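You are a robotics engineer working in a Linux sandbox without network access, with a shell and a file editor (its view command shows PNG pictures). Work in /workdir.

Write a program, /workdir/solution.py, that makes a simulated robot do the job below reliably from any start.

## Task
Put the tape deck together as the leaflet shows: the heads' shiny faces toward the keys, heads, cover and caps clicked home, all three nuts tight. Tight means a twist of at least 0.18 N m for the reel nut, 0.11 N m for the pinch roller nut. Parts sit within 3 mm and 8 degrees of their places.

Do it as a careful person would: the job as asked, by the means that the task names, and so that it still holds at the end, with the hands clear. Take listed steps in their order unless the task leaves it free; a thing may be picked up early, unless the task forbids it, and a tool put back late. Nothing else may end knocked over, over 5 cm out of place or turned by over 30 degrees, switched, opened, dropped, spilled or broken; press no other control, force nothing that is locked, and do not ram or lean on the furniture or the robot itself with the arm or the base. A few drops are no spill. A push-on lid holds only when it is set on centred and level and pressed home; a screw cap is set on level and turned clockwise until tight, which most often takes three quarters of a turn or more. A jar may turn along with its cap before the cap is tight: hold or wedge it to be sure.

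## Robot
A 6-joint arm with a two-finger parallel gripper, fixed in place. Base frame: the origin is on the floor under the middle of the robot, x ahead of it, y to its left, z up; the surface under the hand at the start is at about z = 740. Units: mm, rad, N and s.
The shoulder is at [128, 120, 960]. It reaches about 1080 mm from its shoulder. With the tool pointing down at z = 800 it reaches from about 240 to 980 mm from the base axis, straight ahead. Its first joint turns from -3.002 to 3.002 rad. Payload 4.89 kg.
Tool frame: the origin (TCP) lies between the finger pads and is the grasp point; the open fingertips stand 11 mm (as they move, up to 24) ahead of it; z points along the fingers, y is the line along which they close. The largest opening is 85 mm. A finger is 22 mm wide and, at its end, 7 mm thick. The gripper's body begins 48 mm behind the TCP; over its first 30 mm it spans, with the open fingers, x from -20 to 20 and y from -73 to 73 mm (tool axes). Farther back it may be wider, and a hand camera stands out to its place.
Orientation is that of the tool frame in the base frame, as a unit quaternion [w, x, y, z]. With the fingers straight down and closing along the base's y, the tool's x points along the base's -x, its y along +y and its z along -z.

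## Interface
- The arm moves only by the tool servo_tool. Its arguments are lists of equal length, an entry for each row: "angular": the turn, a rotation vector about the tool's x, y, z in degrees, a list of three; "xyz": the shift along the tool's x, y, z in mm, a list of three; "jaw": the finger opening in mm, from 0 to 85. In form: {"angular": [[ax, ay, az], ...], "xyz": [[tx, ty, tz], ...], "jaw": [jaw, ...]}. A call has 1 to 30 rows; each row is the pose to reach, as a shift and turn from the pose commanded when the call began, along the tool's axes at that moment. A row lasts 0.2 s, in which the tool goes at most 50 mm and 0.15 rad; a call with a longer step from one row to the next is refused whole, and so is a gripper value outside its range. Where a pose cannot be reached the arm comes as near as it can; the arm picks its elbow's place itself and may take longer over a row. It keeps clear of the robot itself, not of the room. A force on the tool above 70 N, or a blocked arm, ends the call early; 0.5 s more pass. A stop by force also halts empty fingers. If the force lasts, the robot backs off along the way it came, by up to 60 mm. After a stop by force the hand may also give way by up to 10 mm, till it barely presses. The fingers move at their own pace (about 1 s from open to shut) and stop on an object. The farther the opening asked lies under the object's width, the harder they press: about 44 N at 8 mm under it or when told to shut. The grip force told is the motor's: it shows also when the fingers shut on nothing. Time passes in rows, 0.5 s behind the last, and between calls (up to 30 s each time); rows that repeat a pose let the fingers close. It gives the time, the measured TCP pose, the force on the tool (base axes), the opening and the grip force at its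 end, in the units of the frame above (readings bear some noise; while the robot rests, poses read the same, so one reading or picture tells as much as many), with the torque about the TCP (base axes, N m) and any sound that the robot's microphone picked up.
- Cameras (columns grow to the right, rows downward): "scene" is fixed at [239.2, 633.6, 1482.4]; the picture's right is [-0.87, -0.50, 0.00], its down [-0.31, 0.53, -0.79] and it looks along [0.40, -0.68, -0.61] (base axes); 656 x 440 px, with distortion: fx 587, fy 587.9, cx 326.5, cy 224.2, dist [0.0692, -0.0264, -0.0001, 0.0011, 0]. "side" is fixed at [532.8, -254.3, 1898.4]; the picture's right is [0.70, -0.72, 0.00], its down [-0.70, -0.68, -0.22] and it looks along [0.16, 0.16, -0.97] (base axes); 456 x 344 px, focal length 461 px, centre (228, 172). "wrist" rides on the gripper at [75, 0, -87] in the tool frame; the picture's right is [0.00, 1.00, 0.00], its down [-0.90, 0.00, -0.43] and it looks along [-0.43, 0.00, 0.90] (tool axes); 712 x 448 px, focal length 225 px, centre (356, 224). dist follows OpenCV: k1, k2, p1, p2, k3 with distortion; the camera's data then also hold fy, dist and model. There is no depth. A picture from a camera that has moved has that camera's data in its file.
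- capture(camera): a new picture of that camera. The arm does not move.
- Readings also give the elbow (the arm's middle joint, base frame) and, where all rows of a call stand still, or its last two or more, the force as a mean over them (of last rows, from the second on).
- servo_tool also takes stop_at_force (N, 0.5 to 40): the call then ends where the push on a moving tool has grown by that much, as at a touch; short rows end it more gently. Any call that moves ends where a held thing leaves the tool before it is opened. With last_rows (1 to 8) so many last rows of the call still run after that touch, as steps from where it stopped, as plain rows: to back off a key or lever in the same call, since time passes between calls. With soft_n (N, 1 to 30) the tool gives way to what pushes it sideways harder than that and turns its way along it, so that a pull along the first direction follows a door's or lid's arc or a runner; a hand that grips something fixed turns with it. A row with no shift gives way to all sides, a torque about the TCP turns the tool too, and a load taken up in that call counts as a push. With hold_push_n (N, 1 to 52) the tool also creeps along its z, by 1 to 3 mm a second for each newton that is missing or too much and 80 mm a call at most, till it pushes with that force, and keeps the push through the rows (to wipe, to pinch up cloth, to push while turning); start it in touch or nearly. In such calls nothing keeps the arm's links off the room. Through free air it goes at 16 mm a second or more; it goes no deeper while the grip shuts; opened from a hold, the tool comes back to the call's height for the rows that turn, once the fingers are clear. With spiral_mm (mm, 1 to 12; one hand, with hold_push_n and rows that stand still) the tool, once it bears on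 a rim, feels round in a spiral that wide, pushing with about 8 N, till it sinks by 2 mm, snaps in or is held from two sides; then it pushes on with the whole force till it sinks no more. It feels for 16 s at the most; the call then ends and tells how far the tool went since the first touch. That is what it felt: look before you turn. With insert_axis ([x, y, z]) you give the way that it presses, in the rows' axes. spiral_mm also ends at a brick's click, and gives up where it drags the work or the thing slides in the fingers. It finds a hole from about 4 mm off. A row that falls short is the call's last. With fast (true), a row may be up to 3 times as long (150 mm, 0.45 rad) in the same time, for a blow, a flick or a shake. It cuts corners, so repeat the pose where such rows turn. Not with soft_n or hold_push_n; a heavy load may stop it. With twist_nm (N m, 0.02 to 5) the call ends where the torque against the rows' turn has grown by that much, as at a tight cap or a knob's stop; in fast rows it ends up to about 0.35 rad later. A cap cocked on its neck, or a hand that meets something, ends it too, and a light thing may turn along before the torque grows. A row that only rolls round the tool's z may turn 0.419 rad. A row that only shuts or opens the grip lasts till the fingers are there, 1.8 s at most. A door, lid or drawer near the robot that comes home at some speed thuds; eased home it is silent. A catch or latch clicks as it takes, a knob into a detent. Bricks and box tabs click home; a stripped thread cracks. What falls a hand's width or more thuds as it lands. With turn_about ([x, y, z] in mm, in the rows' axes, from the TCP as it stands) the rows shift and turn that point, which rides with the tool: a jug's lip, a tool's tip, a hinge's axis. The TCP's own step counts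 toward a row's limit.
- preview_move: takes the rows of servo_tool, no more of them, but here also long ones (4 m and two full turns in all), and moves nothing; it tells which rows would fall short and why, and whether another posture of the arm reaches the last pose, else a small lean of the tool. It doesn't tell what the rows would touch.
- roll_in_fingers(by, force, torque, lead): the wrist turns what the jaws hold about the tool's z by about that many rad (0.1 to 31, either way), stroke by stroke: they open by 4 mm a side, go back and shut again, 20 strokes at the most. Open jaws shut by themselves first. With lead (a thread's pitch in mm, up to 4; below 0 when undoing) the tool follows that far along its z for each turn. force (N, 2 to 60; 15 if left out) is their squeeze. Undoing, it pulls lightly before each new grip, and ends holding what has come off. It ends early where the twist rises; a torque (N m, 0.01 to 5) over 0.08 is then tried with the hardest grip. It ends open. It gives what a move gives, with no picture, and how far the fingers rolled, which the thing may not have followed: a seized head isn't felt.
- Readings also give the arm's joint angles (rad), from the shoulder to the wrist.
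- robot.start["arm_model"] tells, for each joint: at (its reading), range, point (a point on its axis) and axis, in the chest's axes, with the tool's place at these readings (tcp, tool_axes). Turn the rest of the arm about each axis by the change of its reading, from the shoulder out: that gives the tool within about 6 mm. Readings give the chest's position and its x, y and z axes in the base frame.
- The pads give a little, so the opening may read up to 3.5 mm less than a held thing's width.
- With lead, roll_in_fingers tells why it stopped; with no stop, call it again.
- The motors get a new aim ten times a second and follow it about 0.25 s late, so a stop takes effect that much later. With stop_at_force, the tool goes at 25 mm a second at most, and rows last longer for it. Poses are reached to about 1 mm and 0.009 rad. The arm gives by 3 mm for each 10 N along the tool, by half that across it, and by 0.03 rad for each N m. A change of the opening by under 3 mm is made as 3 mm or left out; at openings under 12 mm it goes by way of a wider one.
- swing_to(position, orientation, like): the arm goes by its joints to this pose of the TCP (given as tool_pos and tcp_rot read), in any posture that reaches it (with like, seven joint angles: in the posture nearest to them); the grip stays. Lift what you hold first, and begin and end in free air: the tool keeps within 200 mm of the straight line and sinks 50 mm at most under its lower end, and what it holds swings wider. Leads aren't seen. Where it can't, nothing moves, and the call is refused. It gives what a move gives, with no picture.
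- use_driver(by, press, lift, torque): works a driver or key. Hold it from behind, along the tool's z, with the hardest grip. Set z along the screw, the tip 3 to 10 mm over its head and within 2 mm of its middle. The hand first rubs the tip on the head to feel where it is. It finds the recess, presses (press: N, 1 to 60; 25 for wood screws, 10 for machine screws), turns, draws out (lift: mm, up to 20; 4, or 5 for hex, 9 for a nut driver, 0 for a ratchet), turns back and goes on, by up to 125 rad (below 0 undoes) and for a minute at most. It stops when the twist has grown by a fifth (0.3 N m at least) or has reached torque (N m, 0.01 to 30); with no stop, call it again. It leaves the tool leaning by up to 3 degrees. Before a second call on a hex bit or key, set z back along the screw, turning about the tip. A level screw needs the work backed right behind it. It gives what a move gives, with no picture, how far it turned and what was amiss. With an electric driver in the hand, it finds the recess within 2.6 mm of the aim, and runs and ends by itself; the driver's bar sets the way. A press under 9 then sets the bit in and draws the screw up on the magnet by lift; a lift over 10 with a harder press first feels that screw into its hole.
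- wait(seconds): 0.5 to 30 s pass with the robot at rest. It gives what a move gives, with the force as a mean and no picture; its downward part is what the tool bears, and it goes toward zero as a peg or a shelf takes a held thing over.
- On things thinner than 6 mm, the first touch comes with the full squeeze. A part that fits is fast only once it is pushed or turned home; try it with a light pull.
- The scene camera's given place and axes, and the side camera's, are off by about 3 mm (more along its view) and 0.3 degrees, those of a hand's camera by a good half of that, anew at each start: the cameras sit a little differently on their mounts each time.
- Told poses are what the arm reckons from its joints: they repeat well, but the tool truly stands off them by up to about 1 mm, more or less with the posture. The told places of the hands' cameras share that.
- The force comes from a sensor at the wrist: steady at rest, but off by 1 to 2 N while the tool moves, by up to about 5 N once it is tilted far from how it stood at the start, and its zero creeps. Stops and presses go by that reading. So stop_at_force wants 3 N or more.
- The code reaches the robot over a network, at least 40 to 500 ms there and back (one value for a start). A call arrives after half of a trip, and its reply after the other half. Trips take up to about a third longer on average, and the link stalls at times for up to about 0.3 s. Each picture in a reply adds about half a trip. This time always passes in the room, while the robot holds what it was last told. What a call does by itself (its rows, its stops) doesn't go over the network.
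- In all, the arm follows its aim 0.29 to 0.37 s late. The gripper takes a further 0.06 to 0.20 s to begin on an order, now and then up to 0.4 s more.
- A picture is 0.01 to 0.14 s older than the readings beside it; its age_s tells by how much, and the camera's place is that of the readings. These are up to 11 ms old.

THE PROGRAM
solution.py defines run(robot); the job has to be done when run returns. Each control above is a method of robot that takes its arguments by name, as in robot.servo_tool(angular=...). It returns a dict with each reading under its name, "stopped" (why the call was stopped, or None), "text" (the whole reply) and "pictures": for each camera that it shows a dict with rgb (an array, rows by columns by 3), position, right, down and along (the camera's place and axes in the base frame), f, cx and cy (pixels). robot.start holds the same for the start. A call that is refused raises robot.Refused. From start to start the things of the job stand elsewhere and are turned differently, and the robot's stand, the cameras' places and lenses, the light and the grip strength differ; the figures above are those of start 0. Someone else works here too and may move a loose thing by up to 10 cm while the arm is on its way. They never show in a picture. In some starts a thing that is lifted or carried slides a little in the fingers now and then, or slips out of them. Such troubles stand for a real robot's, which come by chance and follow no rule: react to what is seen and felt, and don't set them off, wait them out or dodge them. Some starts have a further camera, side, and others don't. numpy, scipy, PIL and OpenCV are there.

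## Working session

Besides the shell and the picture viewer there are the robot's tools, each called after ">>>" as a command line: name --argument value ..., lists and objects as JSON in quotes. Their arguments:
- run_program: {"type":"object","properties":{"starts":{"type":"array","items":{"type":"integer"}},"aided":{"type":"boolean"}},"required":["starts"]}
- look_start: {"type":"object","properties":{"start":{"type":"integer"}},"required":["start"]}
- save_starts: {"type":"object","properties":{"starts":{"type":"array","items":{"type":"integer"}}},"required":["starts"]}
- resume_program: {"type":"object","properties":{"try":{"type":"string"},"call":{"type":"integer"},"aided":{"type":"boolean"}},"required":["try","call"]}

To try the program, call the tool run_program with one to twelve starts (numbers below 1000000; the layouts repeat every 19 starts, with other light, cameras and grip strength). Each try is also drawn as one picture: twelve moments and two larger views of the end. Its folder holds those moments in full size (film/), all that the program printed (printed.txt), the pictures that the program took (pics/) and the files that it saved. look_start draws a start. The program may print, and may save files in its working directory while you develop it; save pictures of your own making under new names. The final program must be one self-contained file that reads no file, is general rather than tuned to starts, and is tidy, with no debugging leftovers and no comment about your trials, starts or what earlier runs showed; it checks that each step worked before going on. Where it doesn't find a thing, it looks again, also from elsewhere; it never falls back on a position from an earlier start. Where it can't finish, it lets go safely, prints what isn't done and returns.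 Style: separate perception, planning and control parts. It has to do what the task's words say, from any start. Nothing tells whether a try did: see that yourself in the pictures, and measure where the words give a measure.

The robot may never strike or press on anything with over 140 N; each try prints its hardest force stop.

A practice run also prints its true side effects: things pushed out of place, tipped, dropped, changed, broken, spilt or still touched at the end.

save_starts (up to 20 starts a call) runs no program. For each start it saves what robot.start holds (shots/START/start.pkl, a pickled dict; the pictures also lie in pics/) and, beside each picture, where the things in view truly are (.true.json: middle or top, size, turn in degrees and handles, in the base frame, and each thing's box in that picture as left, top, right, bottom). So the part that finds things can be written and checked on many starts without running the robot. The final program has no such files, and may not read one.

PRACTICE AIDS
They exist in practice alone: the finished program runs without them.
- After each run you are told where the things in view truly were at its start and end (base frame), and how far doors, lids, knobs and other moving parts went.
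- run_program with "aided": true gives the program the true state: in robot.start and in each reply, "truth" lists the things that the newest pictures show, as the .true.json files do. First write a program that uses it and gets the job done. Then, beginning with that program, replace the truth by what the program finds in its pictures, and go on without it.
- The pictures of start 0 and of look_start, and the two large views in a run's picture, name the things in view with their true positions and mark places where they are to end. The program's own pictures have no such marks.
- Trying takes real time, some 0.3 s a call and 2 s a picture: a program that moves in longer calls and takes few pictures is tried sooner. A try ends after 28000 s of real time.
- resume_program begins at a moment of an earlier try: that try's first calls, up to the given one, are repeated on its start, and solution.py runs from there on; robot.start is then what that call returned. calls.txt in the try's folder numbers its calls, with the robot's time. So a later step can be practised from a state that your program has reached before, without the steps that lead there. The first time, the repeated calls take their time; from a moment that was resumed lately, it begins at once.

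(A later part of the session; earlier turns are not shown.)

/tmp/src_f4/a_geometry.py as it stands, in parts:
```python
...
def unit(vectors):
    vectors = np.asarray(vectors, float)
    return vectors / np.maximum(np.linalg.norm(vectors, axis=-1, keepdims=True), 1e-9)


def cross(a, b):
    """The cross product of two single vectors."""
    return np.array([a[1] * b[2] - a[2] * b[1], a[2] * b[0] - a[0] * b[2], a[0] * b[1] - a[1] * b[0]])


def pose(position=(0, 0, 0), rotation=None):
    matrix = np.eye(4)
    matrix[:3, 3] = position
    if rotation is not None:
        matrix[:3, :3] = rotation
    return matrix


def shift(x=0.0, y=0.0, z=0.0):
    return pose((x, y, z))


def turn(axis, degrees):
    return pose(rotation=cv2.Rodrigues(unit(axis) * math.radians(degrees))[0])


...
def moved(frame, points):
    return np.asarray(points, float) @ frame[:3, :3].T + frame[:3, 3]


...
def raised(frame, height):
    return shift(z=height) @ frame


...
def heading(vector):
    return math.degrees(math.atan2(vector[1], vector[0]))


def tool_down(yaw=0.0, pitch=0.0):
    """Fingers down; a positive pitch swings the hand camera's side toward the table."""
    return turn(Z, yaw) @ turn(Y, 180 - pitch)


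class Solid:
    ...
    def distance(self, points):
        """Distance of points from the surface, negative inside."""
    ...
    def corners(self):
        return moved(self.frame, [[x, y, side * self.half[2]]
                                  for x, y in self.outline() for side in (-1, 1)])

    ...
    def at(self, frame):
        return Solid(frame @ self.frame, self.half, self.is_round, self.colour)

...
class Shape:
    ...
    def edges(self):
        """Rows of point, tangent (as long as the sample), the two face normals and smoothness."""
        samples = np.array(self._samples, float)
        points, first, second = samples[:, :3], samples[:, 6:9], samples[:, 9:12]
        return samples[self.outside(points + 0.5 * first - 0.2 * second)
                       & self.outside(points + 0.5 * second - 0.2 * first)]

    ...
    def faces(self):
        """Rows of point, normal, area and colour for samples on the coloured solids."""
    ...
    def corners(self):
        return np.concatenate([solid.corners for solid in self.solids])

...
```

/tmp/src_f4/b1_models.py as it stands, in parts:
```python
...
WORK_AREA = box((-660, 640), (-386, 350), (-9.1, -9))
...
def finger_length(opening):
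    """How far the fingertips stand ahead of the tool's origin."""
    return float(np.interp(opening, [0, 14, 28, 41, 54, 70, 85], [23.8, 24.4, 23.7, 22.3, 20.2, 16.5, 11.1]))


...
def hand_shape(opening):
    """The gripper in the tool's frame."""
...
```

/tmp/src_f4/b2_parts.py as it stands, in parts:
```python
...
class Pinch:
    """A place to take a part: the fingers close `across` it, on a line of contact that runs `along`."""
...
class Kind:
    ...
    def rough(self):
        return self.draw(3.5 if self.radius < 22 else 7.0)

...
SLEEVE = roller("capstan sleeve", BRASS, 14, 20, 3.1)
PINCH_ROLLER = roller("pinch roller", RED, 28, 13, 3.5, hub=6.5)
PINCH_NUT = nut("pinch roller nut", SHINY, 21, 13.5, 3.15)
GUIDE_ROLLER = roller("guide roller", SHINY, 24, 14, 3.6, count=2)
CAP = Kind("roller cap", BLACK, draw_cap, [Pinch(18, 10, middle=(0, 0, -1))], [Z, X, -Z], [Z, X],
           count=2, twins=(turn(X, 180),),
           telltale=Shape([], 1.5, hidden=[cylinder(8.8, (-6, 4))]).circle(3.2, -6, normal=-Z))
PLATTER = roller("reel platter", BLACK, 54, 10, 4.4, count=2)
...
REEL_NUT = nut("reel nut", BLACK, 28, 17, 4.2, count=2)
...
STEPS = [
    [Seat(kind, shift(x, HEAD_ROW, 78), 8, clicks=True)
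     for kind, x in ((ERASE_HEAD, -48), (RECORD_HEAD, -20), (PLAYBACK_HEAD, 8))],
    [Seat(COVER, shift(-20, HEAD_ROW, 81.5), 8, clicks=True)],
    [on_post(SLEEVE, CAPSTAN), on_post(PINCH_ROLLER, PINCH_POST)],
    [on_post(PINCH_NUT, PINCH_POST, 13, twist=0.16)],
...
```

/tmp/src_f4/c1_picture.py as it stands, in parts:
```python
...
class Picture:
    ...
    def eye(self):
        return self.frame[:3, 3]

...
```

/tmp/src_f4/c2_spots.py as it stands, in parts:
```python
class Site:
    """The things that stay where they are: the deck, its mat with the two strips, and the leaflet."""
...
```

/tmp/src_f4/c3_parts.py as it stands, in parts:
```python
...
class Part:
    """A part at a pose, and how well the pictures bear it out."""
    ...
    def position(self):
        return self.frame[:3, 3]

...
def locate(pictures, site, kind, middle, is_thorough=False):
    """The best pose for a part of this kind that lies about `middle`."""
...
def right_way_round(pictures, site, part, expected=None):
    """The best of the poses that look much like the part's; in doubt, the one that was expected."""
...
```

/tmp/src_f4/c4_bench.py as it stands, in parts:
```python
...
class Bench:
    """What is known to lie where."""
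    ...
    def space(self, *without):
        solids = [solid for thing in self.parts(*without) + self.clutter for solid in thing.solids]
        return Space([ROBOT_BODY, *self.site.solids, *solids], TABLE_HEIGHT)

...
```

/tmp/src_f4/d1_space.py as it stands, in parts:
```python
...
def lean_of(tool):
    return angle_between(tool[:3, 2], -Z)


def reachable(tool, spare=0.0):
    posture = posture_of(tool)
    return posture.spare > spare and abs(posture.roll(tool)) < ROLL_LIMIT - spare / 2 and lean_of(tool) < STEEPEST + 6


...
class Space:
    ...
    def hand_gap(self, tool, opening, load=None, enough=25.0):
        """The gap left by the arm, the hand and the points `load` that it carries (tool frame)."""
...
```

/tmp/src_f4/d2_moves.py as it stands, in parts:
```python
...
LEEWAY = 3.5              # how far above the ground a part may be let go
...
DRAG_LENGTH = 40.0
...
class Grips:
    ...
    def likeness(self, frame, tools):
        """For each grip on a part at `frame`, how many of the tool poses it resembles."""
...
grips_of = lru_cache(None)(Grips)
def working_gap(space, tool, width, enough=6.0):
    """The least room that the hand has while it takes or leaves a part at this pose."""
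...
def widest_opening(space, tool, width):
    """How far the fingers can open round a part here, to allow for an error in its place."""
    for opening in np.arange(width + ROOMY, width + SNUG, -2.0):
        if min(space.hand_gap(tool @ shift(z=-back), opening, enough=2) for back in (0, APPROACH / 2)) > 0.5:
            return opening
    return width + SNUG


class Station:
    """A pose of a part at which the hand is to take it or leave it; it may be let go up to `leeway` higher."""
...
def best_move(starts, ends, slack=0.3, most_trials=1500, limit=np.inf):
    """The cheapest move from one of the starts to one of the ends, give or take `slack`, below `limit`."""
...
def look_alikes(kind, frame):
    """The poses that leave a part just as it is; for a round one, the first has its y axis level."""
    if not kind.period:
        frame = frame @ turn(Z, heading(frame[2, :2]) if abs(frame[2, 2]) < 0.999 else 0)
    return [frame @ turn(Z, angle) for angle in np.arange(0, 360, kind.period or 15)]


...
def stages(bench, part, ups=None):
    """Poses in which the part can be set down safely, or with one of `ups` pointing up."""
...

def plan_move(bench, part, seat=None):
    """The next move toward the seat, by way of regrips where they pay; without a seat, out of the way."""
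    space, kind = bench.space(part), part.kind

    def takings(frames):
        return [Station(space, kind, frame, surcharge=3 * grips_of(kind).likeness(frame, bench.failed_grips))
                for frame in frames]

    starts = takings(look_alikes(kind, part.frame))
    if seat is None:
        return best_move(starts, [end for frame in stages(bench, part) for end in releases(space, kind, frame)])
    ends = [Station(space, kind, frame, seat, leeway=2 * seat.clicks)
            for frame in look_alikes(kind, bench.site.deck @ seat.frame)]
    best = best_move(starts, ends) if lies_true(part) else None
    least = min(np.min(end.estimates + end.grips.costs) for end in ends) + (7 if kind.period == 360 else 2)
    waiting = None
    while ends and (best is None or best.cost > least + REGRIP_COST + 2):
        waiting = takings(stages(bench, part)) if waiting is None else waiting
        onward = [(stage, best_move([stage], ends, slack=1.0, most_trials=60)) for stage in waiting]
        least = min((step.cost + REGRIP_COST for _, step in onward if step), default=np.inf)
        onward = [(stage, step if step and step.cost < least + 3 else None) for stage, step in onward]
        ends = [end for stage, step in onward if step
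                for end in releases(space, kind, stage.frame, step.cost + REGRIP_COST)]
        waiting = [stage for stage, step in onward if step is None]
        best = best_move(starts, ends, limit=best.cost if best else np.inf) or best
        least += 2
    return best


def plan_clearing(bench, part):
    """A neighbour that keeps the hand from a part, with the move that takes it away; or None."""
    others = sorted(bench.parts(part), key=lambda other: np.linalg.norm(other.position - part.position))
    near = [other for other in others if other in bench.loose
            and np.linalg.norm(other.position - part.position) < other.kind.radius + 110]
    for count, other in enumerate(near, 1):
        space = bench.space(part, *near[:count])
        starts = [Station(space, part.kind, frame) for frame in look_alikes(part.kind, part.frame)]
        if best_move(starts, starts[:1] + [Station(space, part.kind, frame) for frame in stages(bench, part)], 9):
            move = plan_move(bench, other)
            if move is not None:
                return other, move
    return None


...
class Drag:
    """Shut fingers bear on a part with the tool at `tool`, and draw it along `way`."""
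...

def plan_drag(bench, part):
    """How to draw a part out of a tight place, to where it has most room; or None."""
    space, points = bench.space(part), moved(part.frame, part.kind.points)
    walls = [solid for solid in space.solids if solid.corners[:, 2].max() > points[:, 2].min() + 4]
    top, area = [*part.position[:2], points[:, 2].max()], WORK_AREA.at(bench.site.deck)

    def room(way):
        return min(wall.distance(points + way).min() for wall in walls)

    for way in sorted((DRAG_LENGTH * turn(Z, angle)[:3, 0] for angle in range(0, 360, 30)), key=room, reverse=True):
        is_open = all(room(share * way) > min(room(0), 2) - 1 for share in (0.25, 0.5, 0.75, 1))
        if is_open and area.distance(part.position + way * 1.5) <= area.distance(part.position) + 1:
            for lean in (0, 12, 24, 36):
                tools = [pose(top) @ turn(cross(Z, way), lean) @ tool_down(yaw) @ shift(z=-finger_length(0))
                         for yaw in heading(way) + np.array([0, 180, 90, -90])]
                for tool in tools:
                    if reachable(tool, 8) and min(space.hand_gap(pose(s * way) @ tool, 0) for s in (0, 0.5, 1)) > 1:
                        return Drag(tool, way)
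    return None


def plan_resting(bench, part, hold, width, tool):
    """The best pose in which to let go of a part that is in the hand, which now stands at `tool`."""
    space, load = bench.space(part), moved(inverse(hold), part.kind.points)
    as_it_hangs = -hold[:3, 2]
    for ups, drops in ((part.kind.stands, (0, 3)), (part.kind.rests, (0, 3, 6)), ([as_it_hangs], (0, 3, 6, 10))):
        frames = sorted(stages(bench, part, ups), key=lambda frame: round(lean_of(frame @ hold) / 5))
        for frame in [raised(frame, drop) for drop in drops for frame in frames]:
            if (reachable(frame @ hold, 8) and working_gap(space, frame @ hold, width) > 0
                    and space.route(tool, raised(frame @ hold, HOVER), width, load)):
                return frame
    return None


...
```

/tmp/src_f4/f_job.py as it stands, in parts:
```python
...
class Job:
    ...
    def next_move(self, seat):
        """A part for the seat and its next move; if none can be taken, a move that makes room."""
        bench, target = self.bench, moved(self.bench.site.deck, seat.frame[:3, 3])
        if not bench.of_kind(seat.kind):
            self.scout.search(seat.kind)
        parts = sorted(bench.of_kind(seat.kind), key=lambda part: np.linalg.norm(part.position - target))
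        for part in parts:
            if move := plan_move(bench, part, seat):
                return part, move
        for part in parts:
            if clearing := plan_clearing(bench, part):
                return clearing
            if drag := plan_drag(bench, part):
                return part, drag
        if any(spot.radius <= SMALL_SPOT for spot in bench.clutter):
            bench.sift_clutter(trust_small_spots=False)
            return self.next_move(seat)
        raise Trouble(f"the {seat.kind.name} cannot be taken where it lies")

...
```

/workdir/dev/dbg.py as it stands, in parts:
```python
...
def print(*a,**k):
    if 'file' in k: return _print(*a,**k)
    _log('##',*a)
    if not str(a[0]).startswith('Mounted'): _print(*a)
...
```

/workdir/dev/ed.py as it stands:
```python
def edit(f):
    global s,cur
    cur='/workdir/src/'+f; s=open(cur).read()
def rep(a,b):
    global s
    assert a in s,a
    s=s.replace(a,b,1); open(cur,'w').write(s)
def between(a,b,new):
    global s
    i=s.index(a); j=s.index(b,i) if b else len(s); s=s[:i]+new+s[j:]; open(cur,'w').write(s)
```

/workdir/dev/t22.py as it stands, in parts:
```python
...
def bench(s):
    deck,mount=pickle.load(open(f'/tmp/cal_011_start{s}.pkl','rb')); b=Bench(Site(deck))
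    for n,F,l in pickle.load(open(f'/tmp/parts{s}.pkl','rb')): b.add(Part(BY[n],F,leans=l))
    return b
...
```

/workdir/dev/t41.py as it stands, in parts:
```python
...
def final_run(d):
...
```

View /tmp/v.png

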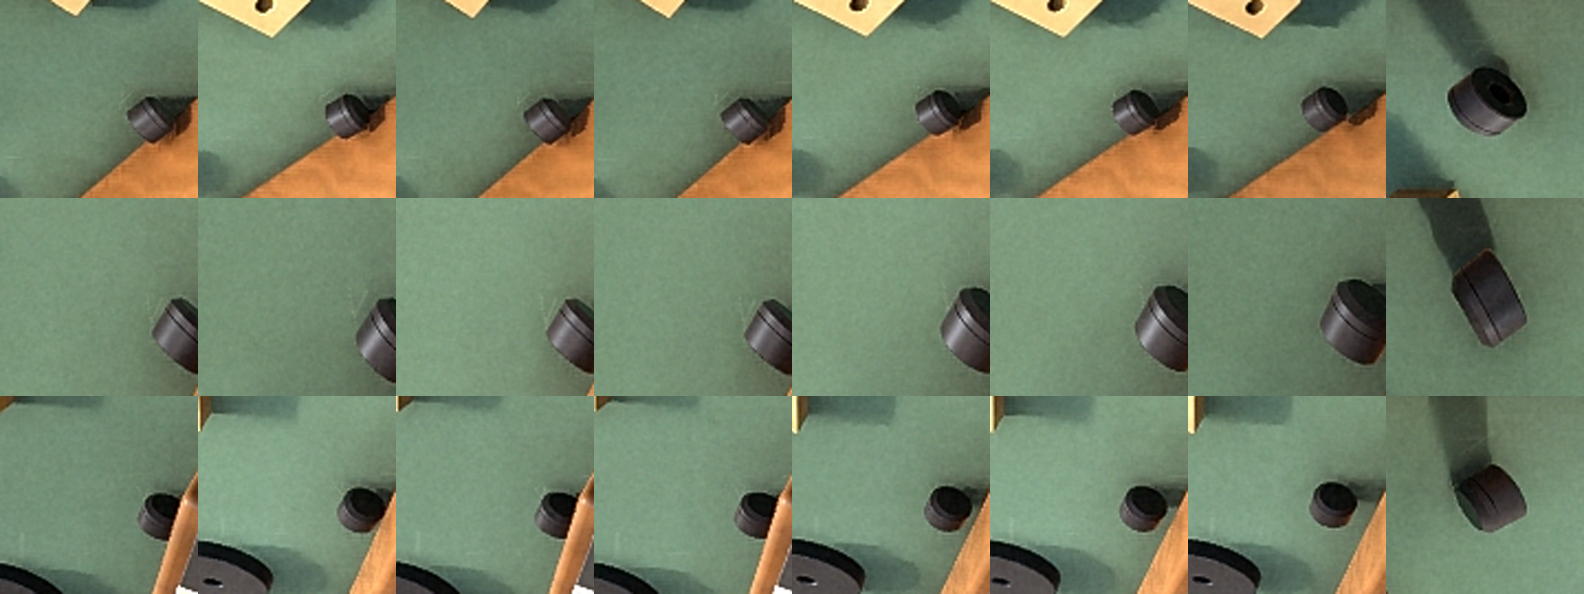

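```bash
cd /workdir; cat > dev/t54.py <<'E'
exec(open('/workdir/dev/t41.py').read().split("if __name__")[0])
site,pic=final_run('028_start1024')
print('case',site.case.corners.min(0),site.case.corners.max(0))
for ns in ((528,530,532),(555,557,559),(715,717,719),(742,744,746),(768,770,772),(795,797,799)):
    ps=[pic(n) for n in ns]
    p=right_way_round(ps,site,locate(ps,site,CAP,np.array([612,-194,749.]),True))
    print(ns,p.position.round(1),p.frame[:3,2].round(2),round(p.edges,2),p.leans)
    b=Bench(site); b.loose=[p]
    b.loose+= [Part(PLATTER,pose([717,-242,754.])),Part(REEL_NUT,pose([512,-246,748.5]))]
    for step in STEPS[:5]:
        for s in step: b.mounted[s]=Part(s.kind,site.deck@s.frame)
    d=plan_drag(b,p)
    if d: 
        print('   drag',d.tool[:3,3].round(1),'z',d.tool[:3,2].round(2),'y',d.tool[:3,1].round(2),d.way.round(),'gaps',[round(b.space(p).hand_gap(raised(d.tool,h),0),1) for h in (15,8,0,-3,-6)])
print(finger_length(0)); 
for s in hand_shape(0).solids: print(s.corners.min(0),s.corners.max(0))
E
python3 dev/t54.py; cat src/d1_space.py | sed -n 1,120p; grep -n "def hand_shape" -B12 -A28 src/b1_models.py
```

```text
case [ 559.88 -176.2   749.  ] [810.05 133.93 807.8 ]
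(528, 530, 532) [ 613.5 -186.3  759.2] [-0.99  0.13 -0.  ] 0.63 True
   drag [ 613.5 -200.3  787.2] z [ 0.    0.59 -0.81] y [0.   0.81 0.59] [ -0. -40.   0.] gaps [np.float64(3.0), np.float64(3.0), np.float64(3.0), np.float64(3.0), np.float64(3.0)]
(555, 557, 559) [ 613.9 -186.3  758.5] [-0.99  0.14 -0.  ] 0.72 True
   drag [ 613.9 -200.3  786.6] z [ 0.    0.59 -0.81] y [0.   0.81 0.59] [ -0. -40.   0.] gaps [np.float64(3.0), np.float64(3.0), np.float64(3.0), np.float64(3.0), np.float64(3.0)]
(715, 717, 719) [ 613.8 -186.4  758.7] [-0.99  0.11 -0.  ] 0.64 True
   drag [ 613.8 -200.4  786.8] z [ 0.    0.59 -0.81] y [0.   0.81 0.59] [ -0. -40.   0.] gaps [np.float64(3.2), np.float64(3.2), np.float64(3.2), np.float64(3.2), np.float64(3.2)]
(742, 744, 746) [ 613.4 -189.4  759. ] [-1.   0.1 -0. ] 0.74 True
   drag [ 620.4 -201.5  787.1] z [-0.29  0.51 -0.81] y [0.87 0.5  0.  ] [ 20. -35.   0.] gaps [np.float64(1.3), np.float64(1.3), np.float64(1.3), np.float64(1.3), np.float64(1.3)]
(768, 770, 772) [ 613.  -190.2  759.1] [-1.    0.09 -0.01] 0.74 True
   drag [ 620.  -202.3  787.2] z [-0.29  0.51 -0.81] y [0.87 0.5  0.  ] [ 20. -35.   0.] gaps [np.float64(2.1), np.float64(2.1), np.float64(2.1), np.float64(2.1), np.float64(2.1)]
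(795, 797, 799) [ 613.3 -193.9  758.8] [-1.    0.02  0.02] 0.74 True
   drag [ 618.2 -202.2  789.5] z [-0.2   0.35 -0.91] y [ 0.87  0.5  -0.  ] [ 20. -35.   0.] gaps [np.float64(3.8), np.float64(3.8), np.float64(3.8), np.float64(1.2), np.float64(-1.4)]
23.8
[-20. -62. -98.] [ 20.   62.  -40.2]
[ -40.  -40. -170.] [ 40.  40. -88.]
[ -54.  -18. -122.] [-30.  18. -78.]
[-11.   -7.3 -14.2] [11.   0.  23.8]
[-11.5 -13.5 -10.2] [11.5 -6.  15.8]
[-14.  -22.  -18.2] [14.  -3.  -4.2]
[-20.  -32.  -42.2] [ 20.    0.  -18.2]
[-11.    0.  -14.2] [11.   7.3 23.8]
[-11.5   6.  -10.2] [11.5 13.5 15.8]
[-14.    3.  -18.2] [14.  22.  -4.2]
[-20.    0.  -42.2] [ 20.   32.  -18.2]


# =====================================================================================
# Planning
# =====================================================================================

SHOULDER = np.array([60.0, 0, 960])   # where the arm's first two axes cross
UPPER_ARM, FOREARM, WRIST_SIDE, WRIST_LINK, TOOL_LENGTH = 425.0, 392.0, 134.0, 100.0, 242.0
ROBOT_BODY = box((-200, 180), (-200, 200), (0, 800))
ROLL_LIMIT = 170.0
STEEPEST = 60.0                       # the tool's largest lean


class Posture:
    """How the arm stands, elbow up, with the tool at a position and pointing one way."""

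    def __init__(self, position, direction):
        self.wrist = position - TOOL_LENGTH * direction
        offset = self.wrist - SHOULDER
        radius = math.hypot(*offset[:2])
        swing = math.atan2(offset[1], offset[0]) - math.asin(min(1, WRIST_SIDE / radius))
        self.sideways = np.array([-math.sin(swing), math.cos(swing), 0])
        self.link = unit(cross(direction, self.sideways))
        self.unrolled = pose(position, np.array([-self.link, cross(self.link, direction), direction]).T)
        self.forearm_end = self.wrist - WRIST_LINK * self.link - WRIST_SIDE * self.sideways
        self.span = np.linalg.norm(self.forearm_end - SHOULDER)
        self.spare = min((self.span - 190) / 6, UPPER_ARM + FOREARM - 6 - self.span, (radius - 260) / 6)

    def roll(self, tool):
        return heading(self.unrolled[:3, :3].T @ tool[:3, 0])

    def balls(self):
        """Centres and radii of balls that cover the wrist and the forearm."""
        outward = unit(self.forearm_end - SHOULDER)
        along = (UPPER_ARM ** 2 - FOREARM ** 2 + self.span ** 2) / (2 * self.span)
        elbow = SHOULDER + along * outward + math.sqrt(UPPER_ARM ** 2 - along ** 2) * cross(outward, self.sideways)
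        centres = [self.wrist + 55 * self.unrolled[:3, 2], self.wrist, self.wrist - WRIST_LINK * self.link]
        centres += [self.forearm_end + share * (elbow - self.forearm_end) for share in (0, 0.2, 0.4, 0.6)]
        return np.array(centres), np.array([55, 70, 70, 70, 60, 60, 60])


def posture_of(tool):
    return Posture(tool[:3, 3], tool[:3, 2])


def roll_of(tool):
    return posture_of(tool).roll(tool)


def lean_of(tool):
    return angle_between(tool[:3, 2], -Z)


def reachable(tool, spare=0.0):
    posture = posture_of(tool)
    return posture.spare > spare and abs(posture.roll(tool)) < ROLL_LIMIT - spare / 2 and lean_of(tool) < STEEPEST + 6


def within_reach(tool, spare=3.0):
    """The pose, shifted level toward the middle of the arm's range where it lies near a limit."""
    outward = unit((posture_of(tool).wrist - SHOULDER) * [1, 1, 0])
    shifted = [pose(step * outward) @ tool for size in range(0, 250, 10) for step in (size, -size)]
    return next((other for other in shifted if posture_of(other).spare > spare), tool)


def twist_between(a, b):
    return cv2.Rodrigues(a[:3, :3].T @ b[:3, :3])[0].ravel()


def stretch(start, end, step=45.0, step_angle=7.5):
    """Tool poses from `start` (left out) to `end` on a straight line, within the wrist's range."""
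    twist, rolls = twist_between(start, end), (roll_of(start), roll_of(end))
    is_plain = np.linalg.norm(twist) < 0.3 and abs(rolls[1] - rolls[0]) < 180

    def at(share):
        position = start[:3, 3] + share * (end[:3, 3] - start[:3, 3])
        if is_plain:
            return placed(start @ small_motion([0, 0, 0, *share * twist]), position)
        direction = unit(start[:3, 2] + share * (end[:3, 2] - start[:3, 2]))
        return Posture(position, direction).unrolled @ turn(Z, rolls[0] + share * (rolls[1] - rolls[0]))

    count = max(1, math.ceil(np.linalg.norm(end[:3, 3] - start[:3, 3]) / step))
    while True:
        poses = [at(i / count) for i in range(count + 1)]
        largest = math.degrees(max(np.linalg.norm(twist_between(a, b)) for a, b in zip(poses, poses[1:])))
        if largest <= step_angle:
            return poses[1:]
        count = math.ceil(count * largest / step_angle)


def detour(start, end):
    """A pose to pass through, in a list, if the straight way between two poses leaves the arm's range."""
    worst = min(stretch(start, end, 15), key=lambda tool: posture_of(tool).spare)
    return [] if posture_of(worst).spare > 0.5 else [within_reach(worst, 10)]


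@lru_cache(None)
def hand_points(opening):
    """Points on the hand, and how far each should stay from things: the more, the farther back."""
    hand = hand_shape(opening)
    points = [hand.edges[:, :3], CAMERA_HOUSING.surface(6)[0], CAMERA_HOUSING.corners]
    for solid in hand.solids:
        spots, normals = solid.surface(8)
        points += [spots[hand.outside(spots + normals)], solid.corners[:8]]
    points = np.concatenate(points)
    return points, 0.6 + 0.04 * (finger_length(opening) - points[:, 2])


class Space:
    """A set of solids above the table, for telling how near something comes to them."""

    def __init__(self, solids, floor):
        self.solids, self.floor = list(solids), floor
        self.lows = np.array([solid.corners.min(0) for solid in self.solids])
        self.highs = np.array([solid.corners.max(0) for solid in self.solids])

    def gap(self, points, margins=0.0, enough=25.0):
        """The least distance, less the points' margins; only values below `enough` are exact."""
        margins, columns = np.broadcast_to(margins, len(points)), points.T.copy()
        gap, reach = min(enough, (columns[2] - margins).min() - self.floor), enough + margins.max()
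62-DECK, ROUGH_DECK = deck_shape(2.5), deck_shape(10.0)
63-
64-HAND_CAMERA = np.array([75.0, 0, -87])
65-WIDEST = 85.0
66-
67-
68-def finger_length(opening):
69-    """How far the fingertips stand ahead of the tool's origin."""
70-    return float(np.interp(opening, [0, 14, 28, 41, 54, 70, 85], [23.8, 24.4, 23.7, 22.3, 20.2, 16.5, 11.1]))
71-
72-
73-@lru_cache(None)
74:def hand_shape(opening):
75-    """The gripper in the tool's frame."""
76-    tip, inner = finger_length(opening), opening / 2
77-    links = max(62, inner + 32)
78-    solids = [box((-20, 20), (-links, links), (-98, tip - 64)), cylinder(40, (-170, -88)),
79-              box((-54, -30), (-18, 18), (-122, -78))]
80-    for side in (-1, 1):
81-        for width, across, along in ((11, (0, 7.3), (-38, 0)), (11.5, (6, 13.5), (-34, -8)),
82-                                     (14, (3, 22), (-42, -28)), (20, (0, 32), (-66, -42))):
83-            solids.append(box((-width, width), side * (inner + np.array(across)), tip + np.array(along)))
84-    return Shape(solids, 4.0)
85-
86-
87-CAMERA_HOUSING = box((-15, 15), (-16, 16), (-26, 3)).at(pose(HAND_CAMERA) @ turn(Y, -25.5))
```

```bash
cd /workdir; sed -n 1,60p src/b2_parts.py; head -30 src/a_geometry.py; sed -n 120,220p src/d1_space.py
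```

```text
@dataclass(eq=False)
class Pinch:
    """A place to take a part: the fingers close `across` it, on a line of contact that runs `along`."""
    width: float
    length: float
    across: np.ndarray = field(default_factory=Y.copy)
    along: np.ndarray = field(default_factory=Z.copy)
    middle: tuple = (0, 0, 0)
    cost: float = 0.0


@dataclass(eq=False)
class Kind:
    """A kind of part. Its frame lies in the middle of its body, z up as it sits on the deck."""
    name: str
    colour: int
    draw: object        # makes its Shape for a given spacing of the samples
    pinches: list
    rests: list         # the directions that can point up when it lies on level ground
    stands: list        # those of them in which it can be set down safely
    period: float = 0   # the turn about its z after which it looks the same; 0 if it is round
    count: int = 1
    twins: tuple = ()   # turns that leave it looking much the same
    telltale: Shape = None      # the small feature that tells those apart
    underside: Shape = None     # faint edges that show only when it lies upside down
    holder: np.ndarray = None   # where it may be kept on the mat, in the deck's frame

    @cached_property
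    def radius(self):
        return float(np.linalg.norm(self.draw(10.0).corners, axis=1).max())

    @cached_property
    def shape(self):
        return self.draw(1.5 if self.radius < 35 else 2.5)

    @cached_property
    def rough(self):
        return self.draw(3.5 if self.radius < 22 else 7.0)

    @cached_property
    def smallest_footprint(self):
        sizes = np.sort(np.ptp(self.rough.corners, axis=0))
        return 0.75 * (sizes[1] * sizes[2] if len(self.rests) == 1 else sizes[0] * sizes[1])

    @cached_property
    def points(self):
        """Points on its edges and corners, for contact with other things."""
        return np.r_[self.rough.edges[:, :3], self.rough.corners]


def roller(name, colour, diameter, height, bore, hub=None, count=1):
    def draw(step):
        solids = [cylinder(diameter / 2 - 0.3, (-height / 2, height / 2), colour=colour)]
        core = cylinder(hub or bore, (-height / 2 - 0.1, height / 2 + 0.1), colour=BRASS if hub else None)
        shape = Shape(solids, step, hidden=[core])
        for side in (-1, 1):
            for radius in {bore, hub or bore}:
                shape.circle(radius, side * (height / 2 + 0.1), normal=side * Z)
"""Put the tape deck together.

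Sections: geometry, models of the things, perception, planning, control, the job.
Lengths are in mm, forces in N and angles in degrees unless a name says otherwise.
Poses are 4 x 4 matrices in the base frame.
"""
import math
from dataclasses import dataclass, field
from functools import cached_property, lru_cache
from itertools import takewhile

import cv2
import numpy as np
from scipy.spatial.transform import Rotation

# =====================================================================================
# Geometry
# =====================================================================================

X, Y, Z = np.eye(3)


class Trouble(Exception):
    """A step did not work out."""


def unit(vectors):
    vectors = np.asarray(vectors, float)
    return vectors / np.maximum(np.linalg.norm(vectors, axis=-1, keepdims=True), 1e-9)

        gap, reach = min(enough, (columns[2] - margins).min() - self.floor), enough + margins.max()
        lows, highs = self.lows - reach, self.highs + reach
        for i in np.nonzero(((lows < columns.max(1)) & (highs > columns.min(1))).all(1))[0]:
            near = np.nonzero(((columns > lows[i, :, None]) & (columns < highs[i, :, None])).all(0))[0]
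            if len(near):
                gap = min(gap, (self.solids[i].distance(points[near]) - margins[near]).min())
        return gap

    def hand_gap(self, tool, opening, load=None, enough=25.0):
        """The gap left by the arm, the hand and the points `load` that it carries (tool frame)."""
        if not reachable(tool):
            return -np.inf
        points, margins = hand_points(round(min(max(opening, 0), WIDEST)))
        gaps = [self.gap(moved(tool, points), margins, enough), self.gap(*posture_of(tool).balls(), enough)]
        if load is not None:
            gaps.append(self.gap(moved(tool, load), 0, enough))
        return min(gaps)

    def route(self, start, end, opening, load=None, margin=14.0):
        """Corner poses of the lowest clear way: up, across and down. None if there is none."""
        def is_clear(a, b, needed):
            return all(self.hand_gap(tool, opening, load, needed + 1) > needed for tool in stretch(a, b, 15))

        if self.hand_gap(end, opening, load) < -1.5:
            return None
        if is_clear(start, end, margin):
            return [end]
        lowest = min(start[2, 3], end[2, 3])
        leaving = max(-15, min(-1.5, self.hand_gap(start, opening, load) - 1))
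        for height in np.arange(lowest + 20, self.floor + 420, 20):
            first, second = [within_reach(raised(tool, max(0, height - tool[2, 3]))) for tool in (start, end)]
            across = [first, *detour(first, second), second]
            if (all(is_clear(a, b, margin) for a, b in zip(across, across[1:]))
                    and is_clear(start, first, leaving) and is_clear(second, end, -1.5)):
                return across + [end]
        return None

    def low_way(self, start, end, opening, load):
        """The corners of a level way toward `end` as far as it is clear, so that what slips won't fall far."""
        ways = []
        for lift in (0, 12, 24, 36):
            first = raised(start, lift)
            poses = stretch(first, placed(end, [*end[:2, 3], first[2, 3]]), 15)
            clear = list(takewhile(lambda tool: self.hand_gap(tool, opening, load, 13) > 12, poses))[:-1]
            if clear and first[2, 3] < end[2, 3] + 25:
                ways.append((np.linalg.norm(clear[-1][:3, 3] - first[:3, 3]) - 2 * lift, [first, clear[-1]]))
        return max(ways + [(30, [])], key=lambda way: way[0])[1]


def hand_at(eye, yaw, pitch=0.0):
    """The tool pose that brings the hand camera to `eye`."""
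    tool = tool_down(yaw, pitch)
    return placed(tool, eye - tool[:3, :3] @ HAND_CAMERA)


def overhead_view(space, target, yaw, height):
    """A pose from which `target` lies in the middle of the view ahead of the fingers."""
    for pitch in (-6, 8, 20, 32):
        eye = target + moved(turn(Z, yaw), [-height * math.tan(math.radians(pitch + 4)), 0, height])
        tool = hand_at(eye, yaw, pitch)
        if reachable(tool, 3) and space.hand_gap(tool, WIDEST) > 20:
            return tool
    return None


def deck_views(space, deck):
    """Views of the deck from four sides and two heights."""
    ahead = heading(deck[:3, 3] - SHOULDER) - 12
    views = [overhead_view(space, moved(deck, [0, -35, 60]), ahead + yaw, height)
             for yaw, height in ((-130, 230), (-45, 170), (45, 230), (130, 170))]
    return [view for view in views if view is not None]


def table_views(space, deck, height=290.0, yaw=0.0):
    """Views that between them show all of the table round the deck, most of it twice or more."""
    views = []
    for row, y in enumerate((100, -90, -280)):
        for x in np.array([-430, -150, 150, 430]) * (-1) ** row:
            views.append(overhead_view(space, moved(deck, [x, y, 0]), heading(deck[:3, 1]) + yaw, height))
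    return [view for view in views if view is not None]


def views_round(space, middle):
    """Views that show the ground round a place from four sides."""
    ahead = heading(middle - SHOULDER)
    views = [overhead_view(space, middle + moved(turn(Z, ahead + angle), [80, 0, 0]), ahead + yaw, 240)
             for angle, yaw in ((45, 30), (135, 30), (225, -30), (315, -30))]
    return [view for view in views if view is not None]


def close_views(space, site, target, radius, tool):
    """Three near views of a place, from the left, from above and from the right."""
    ring = target + offsets_around(radius, radius)
    plans = []
    for height in np.arange(max(140, 2.8 * radius), 300, 30):
        for yaw in heading(site.deck[:3, 0]) + np.arange(0, 360, 30):
            for pitch in (0, 18, 32):
                eyes = [target + height * moved(turn(Z, yaw), [-math.tan(math.radians(pitch + ahead)), side, 1])
                        for ahead, side in ((18, 0.6), (-8, 0), (18, -0.6))]
                hidden = np.mean([site.case.hides(ring, eye) for eye in eyes])
                cost = height / 40 + pitch / 15 + abs(wrapped(yaw - heading(-tool[:3, 0]))) / 100 + 15 * hidden
```

```bash
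cd /workdir; python3 - <<'E'
exec(open('dev/ed.py').read())
edit('a_geometry.py')
rep('from dataclasses import dataclass, field\n','from dataclasses import dataclass, field, replace\n')
edit('b2_parts.py')
rep('''        return np.r_[self.rough.edges[:, :3], self.rough.corners]
''','''        return np.r_[self.rough.edges[:, :3], self.rough.corners]

    @cached_property
    def by_its_faces(self):
        """The same kind of round part, but to be taken by its flat faces."""
        diameter, _, height = np.ptp(self.rough.corners, axis=0)
        return replace(self, pinches=[Pinch(height, 0.6 * diameter, Z, X)])
''')
edit('d2_moves.py')
rep('''def plan_move(bench, part, seat=None):
    """The next move toward the seat, by way of regrips where they pay; without a seat, out of the way."""
    space, kind = bench.space(part), part.kind

    def takings(frames):
        return [Station(space, kind, frame, surcharge=3 * grips_of(kind).likeness(frame, bench.failed_grips))
                for frame in frames]

    starts = takings(look_alikes(kind, part.frame))
''','''def takings(bench, space, kind, frames):
    """Where a part can be taken; grips like those that went wrong before are dearer."""
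    return [Station(space, kind, frame, surcharge=3 * grips_of(kind).likeness(frame, bench.failed_grips))
            for frame in frames]


def plan_move(bench, part, seat=None):
    """The next move toward the seat, by way of regrips where they pay; without a seat, out of the way."""
    space, kind = bench.space(part), part.kind
    starts = takings(bench, space, kind, look_alikes(kind, part.frame))
''')
rep('waiting = takings(stages(bench, part)) if','waiting = takings(bench, space, kind, stages(bench, part)) if')
rep('''def plan_clearing(bench, part):''','''def plan_lifting(bench, part):
    """For a round part on its rim in a tight place: the move that takes it away by its flat faces; or None."""
    if part.kind.period or len(part.kind.rests) == 1 or abs(part.frame[2, 2]) > 0.3:
        return None
    space, kind = bench.space(part), part.kind.by_its_faces
    return best_move(takings(bench, space, kind, look_alikes(kind, part.frame)),
                     [Station(space, kind, frame, leeway=LEEWAY) for frame in stages(bench, part, [X])])


def plan_clearing(bench, part):''')
between('def plan_drag(bench, part):','def plan_resting','''def drag_tools(part, way):
    """Poses in which shut fingers bear on a part's top, the best first. If they lean, their lower edge bears."""
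    points, ahead = moved(part.frame, part.kind.points), unit(way)
    top = np.array([*part.position[:2], points[:, 2].max()])
    extent = max(0, ((points[points[:, 2] > top[2] - 1] - top) @ ahead).max(initial=0) - 2)
    for share in (0, 0.5, 1):
        for lean in (0, 12, 24, 36, 48):
            for yaw, edge in ((0, 11), (180, 11), (90, 7.3), (-90, 7.3)):
                yield (pose(top + share * extent * ahead) @ turn(cross(Z, way), lean) @ pose(-edge * (lean > 0) * ahead)
                       @ tool_down(heading(way) + yaw) @ shift(z=-finger_length(0)))


def plan_drag(bench, part):
    """How to draw a part out of a tight place, to where it has most room; or None."""
    space, points = bench.space(part), moved(part.frame, part.kind.points)
    walls = [solid for solid in space.solids if solid.corners[:, 2].max() > points[:, 2].min() + 4]
    area = WORK_AREA.at(bench.site.deck)

    def room(way):
        return min(wall.distance(points + way).min() for wall in walls)

    for way in sorted((DRAG_LENGTH * turn(Z, angle)[:3, 0] for angle in range(0, 360, 30)), key=room, reverse=True):
        is_open = all(room(share * way) > min(room(0), 2) - 1 for share in (0.25, 0.5, 0.75, 1))
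        if is_open and area.distance(part.position + way * 1.5) <= area.distance(part.position) + 1:
            for tool in drag_tools(part, way):
                if reachable(tool, 8) and all(space.hand_gap(pose(s * way) @ tool, 0) > 1 for s in (0, 0.5, 1)):
                    return Drag(tool, way)
    return None


''')
edit('f_job.py')
rep('''            if clearing := plan_clearing(bench, part):
                return clearing
''','''            if clearing := plan_clearing(bench, part):
                return clearing
            if move := plan_lifting(bench, part):
                return part, move
''')
E
cat > dev/t55.py <<'E'
exec(open('/workdir/dev/t41.py').read().split("if __name__")[0])
site,pic=final_run('028_start1024')
def bench_for(p):
    b=Bench(Site(site.deck)); b.loose=[p,Part(PLATTER,pose([717,-242,754.])),Part(REEL_NUT,pose([512,-246,748.5]))]
    for step in STEPS:
        if any(s.kind is p.kind for s in step): break
        for s in step: b.mounted[s]=Part(s.kind,site.deck@s.frame)
    return b
def describe(m):
    if isinstance(m,Drag):
        tips=moved(m.tool,np.array([[x,y,23.8] for x in (-11,11) for y in (-7.3,7.3)])); low=tips[tips[:,2]<tips[:,2].min()+.1].mean(0)
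        return f'drag lean{lean_of(m.tool):.0f} edge{(low-p.position).round(1).tolist()} way{m.way[:2].round().tolist()}'
    t=m.start.frame@m.hold
    return f'cost{m.cost:.1f} w{m.width:.0f} lean{lean_of(t):.0f} tip{(moved(t,[0,0,finger_length(m.width)])-p.position).round(1).tolist()} gap{working_gap(m.start.space,t,m.width):.1f} open{widest_opening(m.start.space,t,m.width):.0f} -> {m.end.frame[:3,3].round().tolist()} up{m.end.frame[2,2]:.1f}'
if __name__=='__main__':
  for ns in ((528,530,532),(742,744,746),(795,797,799),(821,823,825)):
    ps=[pic(n) for n in ns]
    p=right_way_round(ps,site,locate(ps,site,CAP,np.array([612,-194 if ns[0]<800 else -212,749.]),True)); b=bench_for(p)
    seat=STEPS[5][1]
    for name,f in (('move',lambda:plan_move(b,p,seat)),('lift',lambda:plan_lifting(b,p)),('drag',lambda:plan_drag(b,p))):
        t=time.time(); m=f(); print(ns[0],name,m and describe(m),round(time.time()-t,1))
E
python3 dev/t55.py; grep -n "def tool_down" -A6 src/*.py
```

```text
528 move None 4.6
528 lift cost7.6 w12 lean30 tip[-0.3, -2.6, -1.5] gap0.6 open21 -> [495.0, -381.0, 749.0] up0.0 3.1
528 drag drag lean48 edge[0.0, -1.3, 8.8] way[-0.0, -40.0] 0.4
742 move None 4.3
742 lift cost4.4 w12 lean20 tip[-0.2, -1.8, -3.8] gap1.8 open25 -> [495.0, -381.0, 749.0] up0.0 1.3
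742 drag drag lean48 edge[1.6, -2.7, 8.8] way[20.0, -35.0] 0.1
795 move None 4.7
795 lift cost3.1 w12 lean15 tip[-0.1, 1.0, -3.9] gap2.3 open25 -> [495.0, -381.0, 749.0] up0.0 0.4
795 drag drag lean48 edge[0.0, 0.0, 8.9] way[20.0, -35.0] 0.1
821 move cost18.1 w18 lean45 tip[3.2, 2.0, 1.4] gap1.8 open31 -> [495.0, -381.0, 749.0] up0.9 5.1
821 lift cost3.0 w12 lean15 tip[-0.4, 0.7, -2.9] gap2.5 open25 -> [495.0, -381.0, 749.0] up0.0 0.5
821 drag drag lean0 edge[0.0, 0.0, 8.8] way[20.0, -35.0] 0.1
src/a_geometry.py:95:def tool_down(yaw=0.0, pitch=0.0):
src/a_geometry.py-96-    """Fingers down; a positive pitch swings the hand camera's side toward the table."""
src/a_geometry.py-97-    return turn(Z, yaw) @ turn(Y, 180 - pitch)
src/a_geometry.py-98-
src/a_geometry.py-99-
src/a_geometry.py-100-class Solid:
src/a_geometry.py-101-    """A box or an upright elliptic cylinder with half sizes `half` in its own frame."""
```

```bash
cd /workdir; cat > dev/t56.py <<'E'
exec(open('/workdir/dev/t55.py').read().split("if __name__=='__main__':\n  for")[0])
kinds={'a':[CAP,PINCH_NUT,SLEEVE],'b':[REEL_NUT,GUIDE_ROLLER,PINCH_ROLLER]}[sys.argv[1]]
for kind in kinds:
    seat=[s for st in STEPS for s in st if s.kind is kind][-1]
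    for wall,(pt,n) in {'right':((620,-176.2),-Y),'front':((559.9,-130),-X)}.items():
        for name,R in (('up',np.eye(4)),('down',turn(X,180)),('rim',turn(Z,heading(n)+90)@turn(Y,90)),('skew',turn(Z,heading(n)+45)@turn(Y,90)),('face',turn(Z,heading(n))@turn(Y,90))):
            if name=='down' and not kind.twins: continue
            pts=moved(R,kind.points); c=np.array([*pt,749.])+n*(0.7-(pts@n).min()); c[2]=749-pts[:,2].min()
            p=Part(kind,pose(c)@R); b=bench_for(p); b.loose=[p]
            for how,f in (('move',lambda:plan_move(b,p,seat)),('lift',lambda:plan_lifting(b,p)),('drag',lambda:plan_drag(b,p))):
                m=f()
                if m: break
            print(kind.name,wall,name,how,m and describe(m),flush=True)
E
(timeout 280 python3 dev/t56.py a > /tmp/a.txt 2>&1 & timeout 280 python3 dev/t56.py b >/tmp/b.txt 2>&1; wait); cat /tmp/a.txt /tmp/b.txt
```

```text
roller cap right up move cost6.9 w18 lean15 tip[0.0, -2.9, -1.8] gap0.8 open31 -> [635.0, -147.0, 831.0] up1.0
roller cap right down move cost34.6 w18 lean20 tip[0.0, -2.8, -0.0] gap1.5 open31 -> [495.0, -281.0, 749.0] up-0.2
roller cap right rim lift cost5.5 w12 lean15 tip[0.0, -2.1, -3.7] gap0.5 open25 -> [495.0, -281.0, 749.0] up0.0
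roller cap right skew drag drag lean48 edge[0.0, -1.7, 8.8] way[-0.0, -40.0]
roller cap right face drag None
roller cap front up move cost6.4 w18 lean15 tip[-2.9, 0.0, -1.8] gap1.2 open31 -> [635.0, -147.0, 831.0] up1.0
roller cap front down move cost34.0 w18 lean25 tip[-2.7, 0.0, -0.3] gap1.6 open31 -> [455.0, -221.0, 749.0] up-0.2
roller cap front rim lift cost5.7 w12 lean15 tip[-2.1, 0.0, -3.7] gap0.4 open25 -> [455.0, -221.0, 749.0] up0.0
roller cap front skew drag drag lean36 edge[-3.4, 0.0, 8.8] way[-40.0, 0.0]
roller cap front face drag None
pinch roller nut right up move cost10.8 w21 lean15 tip[0.0, -2.4, -1.0] gap2.3 open34 -> [495.0, -281.0, 747.0] up1.0
pinch roller nut right down move cost34.9 w21 lean20 tip[0.0, 0.0, -1.8] gap0.2 open34 -> [495.0, -281.0, 751.0] up-0.2
pinch roller nut right rim lift cost4.0 w13 lean15 tip[0.0, -1.6, -5.6] gap1.3 open26 -> [495.0, -281.0, 750.0] up0.0
pinch roller nut right skew drag drag lean48 edge[0.0, -2.2, 10.3] way[-0.0, -40.0]
pinch roller nut right face move cost16.3 w21 lean30 tip[0.0, -3.3, -3.2] gap0.8 open34 -> [495.0, -281.0, 749.0] up0.9
pinch roller nut front up move cost10.9 w21 lean15 tip[-2.4, 0.0, -1.0] gap2.2 open34 -> [455.0, -221.0, 747.0] up1.0
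pinch roller nut front down move cost36.1 w21 lean20 tip[0.0, 0.0, -1.8] gap0.1 open27 -> [455.0, -221.0, 751.0] up-0.2
pinch roller nut front rim lift cost4.2 w13 lean15 tip[-1.3, 0.0, -6.6] gap1.2 open26 -> [455.0, -221.0, 750.0] up0.0
pinch roller nut front skew drag drag lean36 edge[-4.5, 0.0, 10.4] way[-40.0, 0.0]
pinch roller nut front face move cost15.9 w21 lean35 tip[-3.1, 0.0, -3.4] gap0.9 open34 -> [455.0, -221.0, 749.0] up0.9
capstan sleeve right up move cost7.4 w14 lean20 tip[0.0, -3.8, 1.8] gap0.4 open27 -> [639.0, -87.0, 821.0] up1.0
capstan sleeve right rim drag None
capstan sleeve right skew drag drag lean48 edge[2.1, -3.7, 6.7] way[20.0, -35.0]
capstan sleeve right face move cost16.4 w14 lean55 tip[0.0, 0.1, 3.6] gap0.7 open27 -> [495.0, -281.0, 750.0] up1.0
capstan sleeve front up move cost7.6 w14 lean20 tip[-3.8, 0.0, 1.8] gap0.3 open27 -> [639.0, -87.0, 821.0] up1.0
capstan sleeve front rim drag None
capstan sleeve front skew drag drag lean36 edge[-3.7, 0.0, 6.7] way[-40.0, 0.0]
capstan sleeve front face move cost15.4 w14 lean30 tip[-3.1, 0.0, -0.6] gap3.8 open27 -> [455.0, -221.0, 750.0] up1.0
reel nut right up move cost8.5 w28 lean15 tip[0.0, 1.0, -2.1] gap2.4 open41 -> [495.0, -281.0, 748.0] up1.0
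reel nut right down move cost26.6 w28 lean25 tip[0.0, 0.0, -1.8] gap1.2 open41 -> [515.0, -441.0, 755.0] up-0.2
reel nut right rim lift cost2.6 w17 lean15 tip[0.0, 1.3, -4.8] gap2.1 open30 -> [495.0, -281.0, 754.0] up0.0
reel nut right skew lift cost13.4 w17 lean60 tip[-3.5, -3.5, -0.6] gap0.1 open23 -> [495.0, -281.0, 754.0] up0.0
reel nut right face move cost13.2 w28 lean30 tip[0.0, -2.3, -5.0] gap1.5 open41 -> [495.0, -281.0, 751.0] up0.9
reel nut front up move cost8.5 w28 lean15 tip[1.0, 0.0, -2.1] gap2.3 open41 -> [435.0, -221.0, 748.0] up1.0
reel nut front down move cost24.0 w28 lean35 tip[0.0, 0.0, -1.8] gap4.6 open41 -> [435.0, -221.0, 754.0] up0.0
reel nut front rim lift cost2.7 w17 lean15 tip[1.3, 0.0, -4.8] gap2.0 open30 -> [435.0, -221.0, 754.0] up0.0
reel nut front skew drag drag lean0 edge[-3.2, 0.0, 13.9] way[-40.0, 0.0]
reel nut front face move cost13.3 w28 lean30 tip[-2.3, 0.0, -5.0] gap1.4 open41 -> [455.0, -241.0, 751.0] up0.9
guide roller right up move cost4.3 w24 lean15 tip[0.0, -2.6, -1.7] gap1.9 open37 -> [635.0, -147.0, 818.0] up1.0
guide roller right rim lift cost2.8 w14 lean15 tip[0.0, -1.6, -5.6] gap2.6 open27 -> [495.0, -281.0, 752.0] up0.0
guide roller right skew lift cost12.8 w14 lean60 tip[-2.9, -2.9, -1.1] gap0.4 open20 -> [495.0, -281.0, 752.0] up0.0
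guide roller right face move cost17.0 w24 lean60 tip[0.0, -0.9, 0.5] gap2.1 open37 -> [495.0, -281.0, 747.0] up1.0
guide roller front up move cost3.8 w24 lean15 tip[-2.1, 0.0, -3.7] gap2.6 open37 -> [635.0, -147.0, 818.0] up1.0
guide roller front rim lift cost2.7 w14 lean15 tip[-1.6, 0.0, -5.6] gap2.8 open27 -> [455.0, -221.0, 752.0] up0.0
guide roller front skew drag drag lean36 edge[-2.7, 0.0, 11.7] way[-40.0, 0.0]
guide roller front face move cost20.8 w24 lean35 tip[-2.5, 0.0, -1.7] gap0.6 open37 -> [455.0, -221.0, 747.0] up1.0
pinch roller right up move cost4.0 w28 lean15 tip[0.0, 0.3, -1.0] gap2.2 open41 -> [613.0, -95.0, 818.0] up1.0
pinch roller right rim lift cost2.7 w13 lean15 tip[0.0, 1.3, -4.8] gap2.0 open26 -> [495.0, -281.0, 754.0] up0.0
pinch roller right skew lift cost10.2 w13 lean60 tip[-2.3, -2.3, -1.6] gap1.1 open20 -> [495.0, -281.0, 754.0] up0.0
pinch roller right face move cost16.7 w28 lean55 tip[0.0, -2.5, -1.9] gap2.2 open41 -> [495.0, -281.0, 747.0] up1.0
pinch roller front up move cost3.5 w28 lean15 tip[0.8, 0.0, -2.9] gap2.4 open41 -> [613.0, -95.0, 818.0] up1.0
pinch roller front rim lift cost2.8 w13 lean15 tip[1.3, 0.0, -4.8] gap1.9 open26 -> [435.0, -221.0, 754.0] up0.0
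pinch roller front skew lift cost11.2 w13 lean60 tip[-1.8, 1.8, 1.5] gap0.6 open19 -> [435.0, -221.0, 754.0] up0.0
pinch roller front face drag None
```

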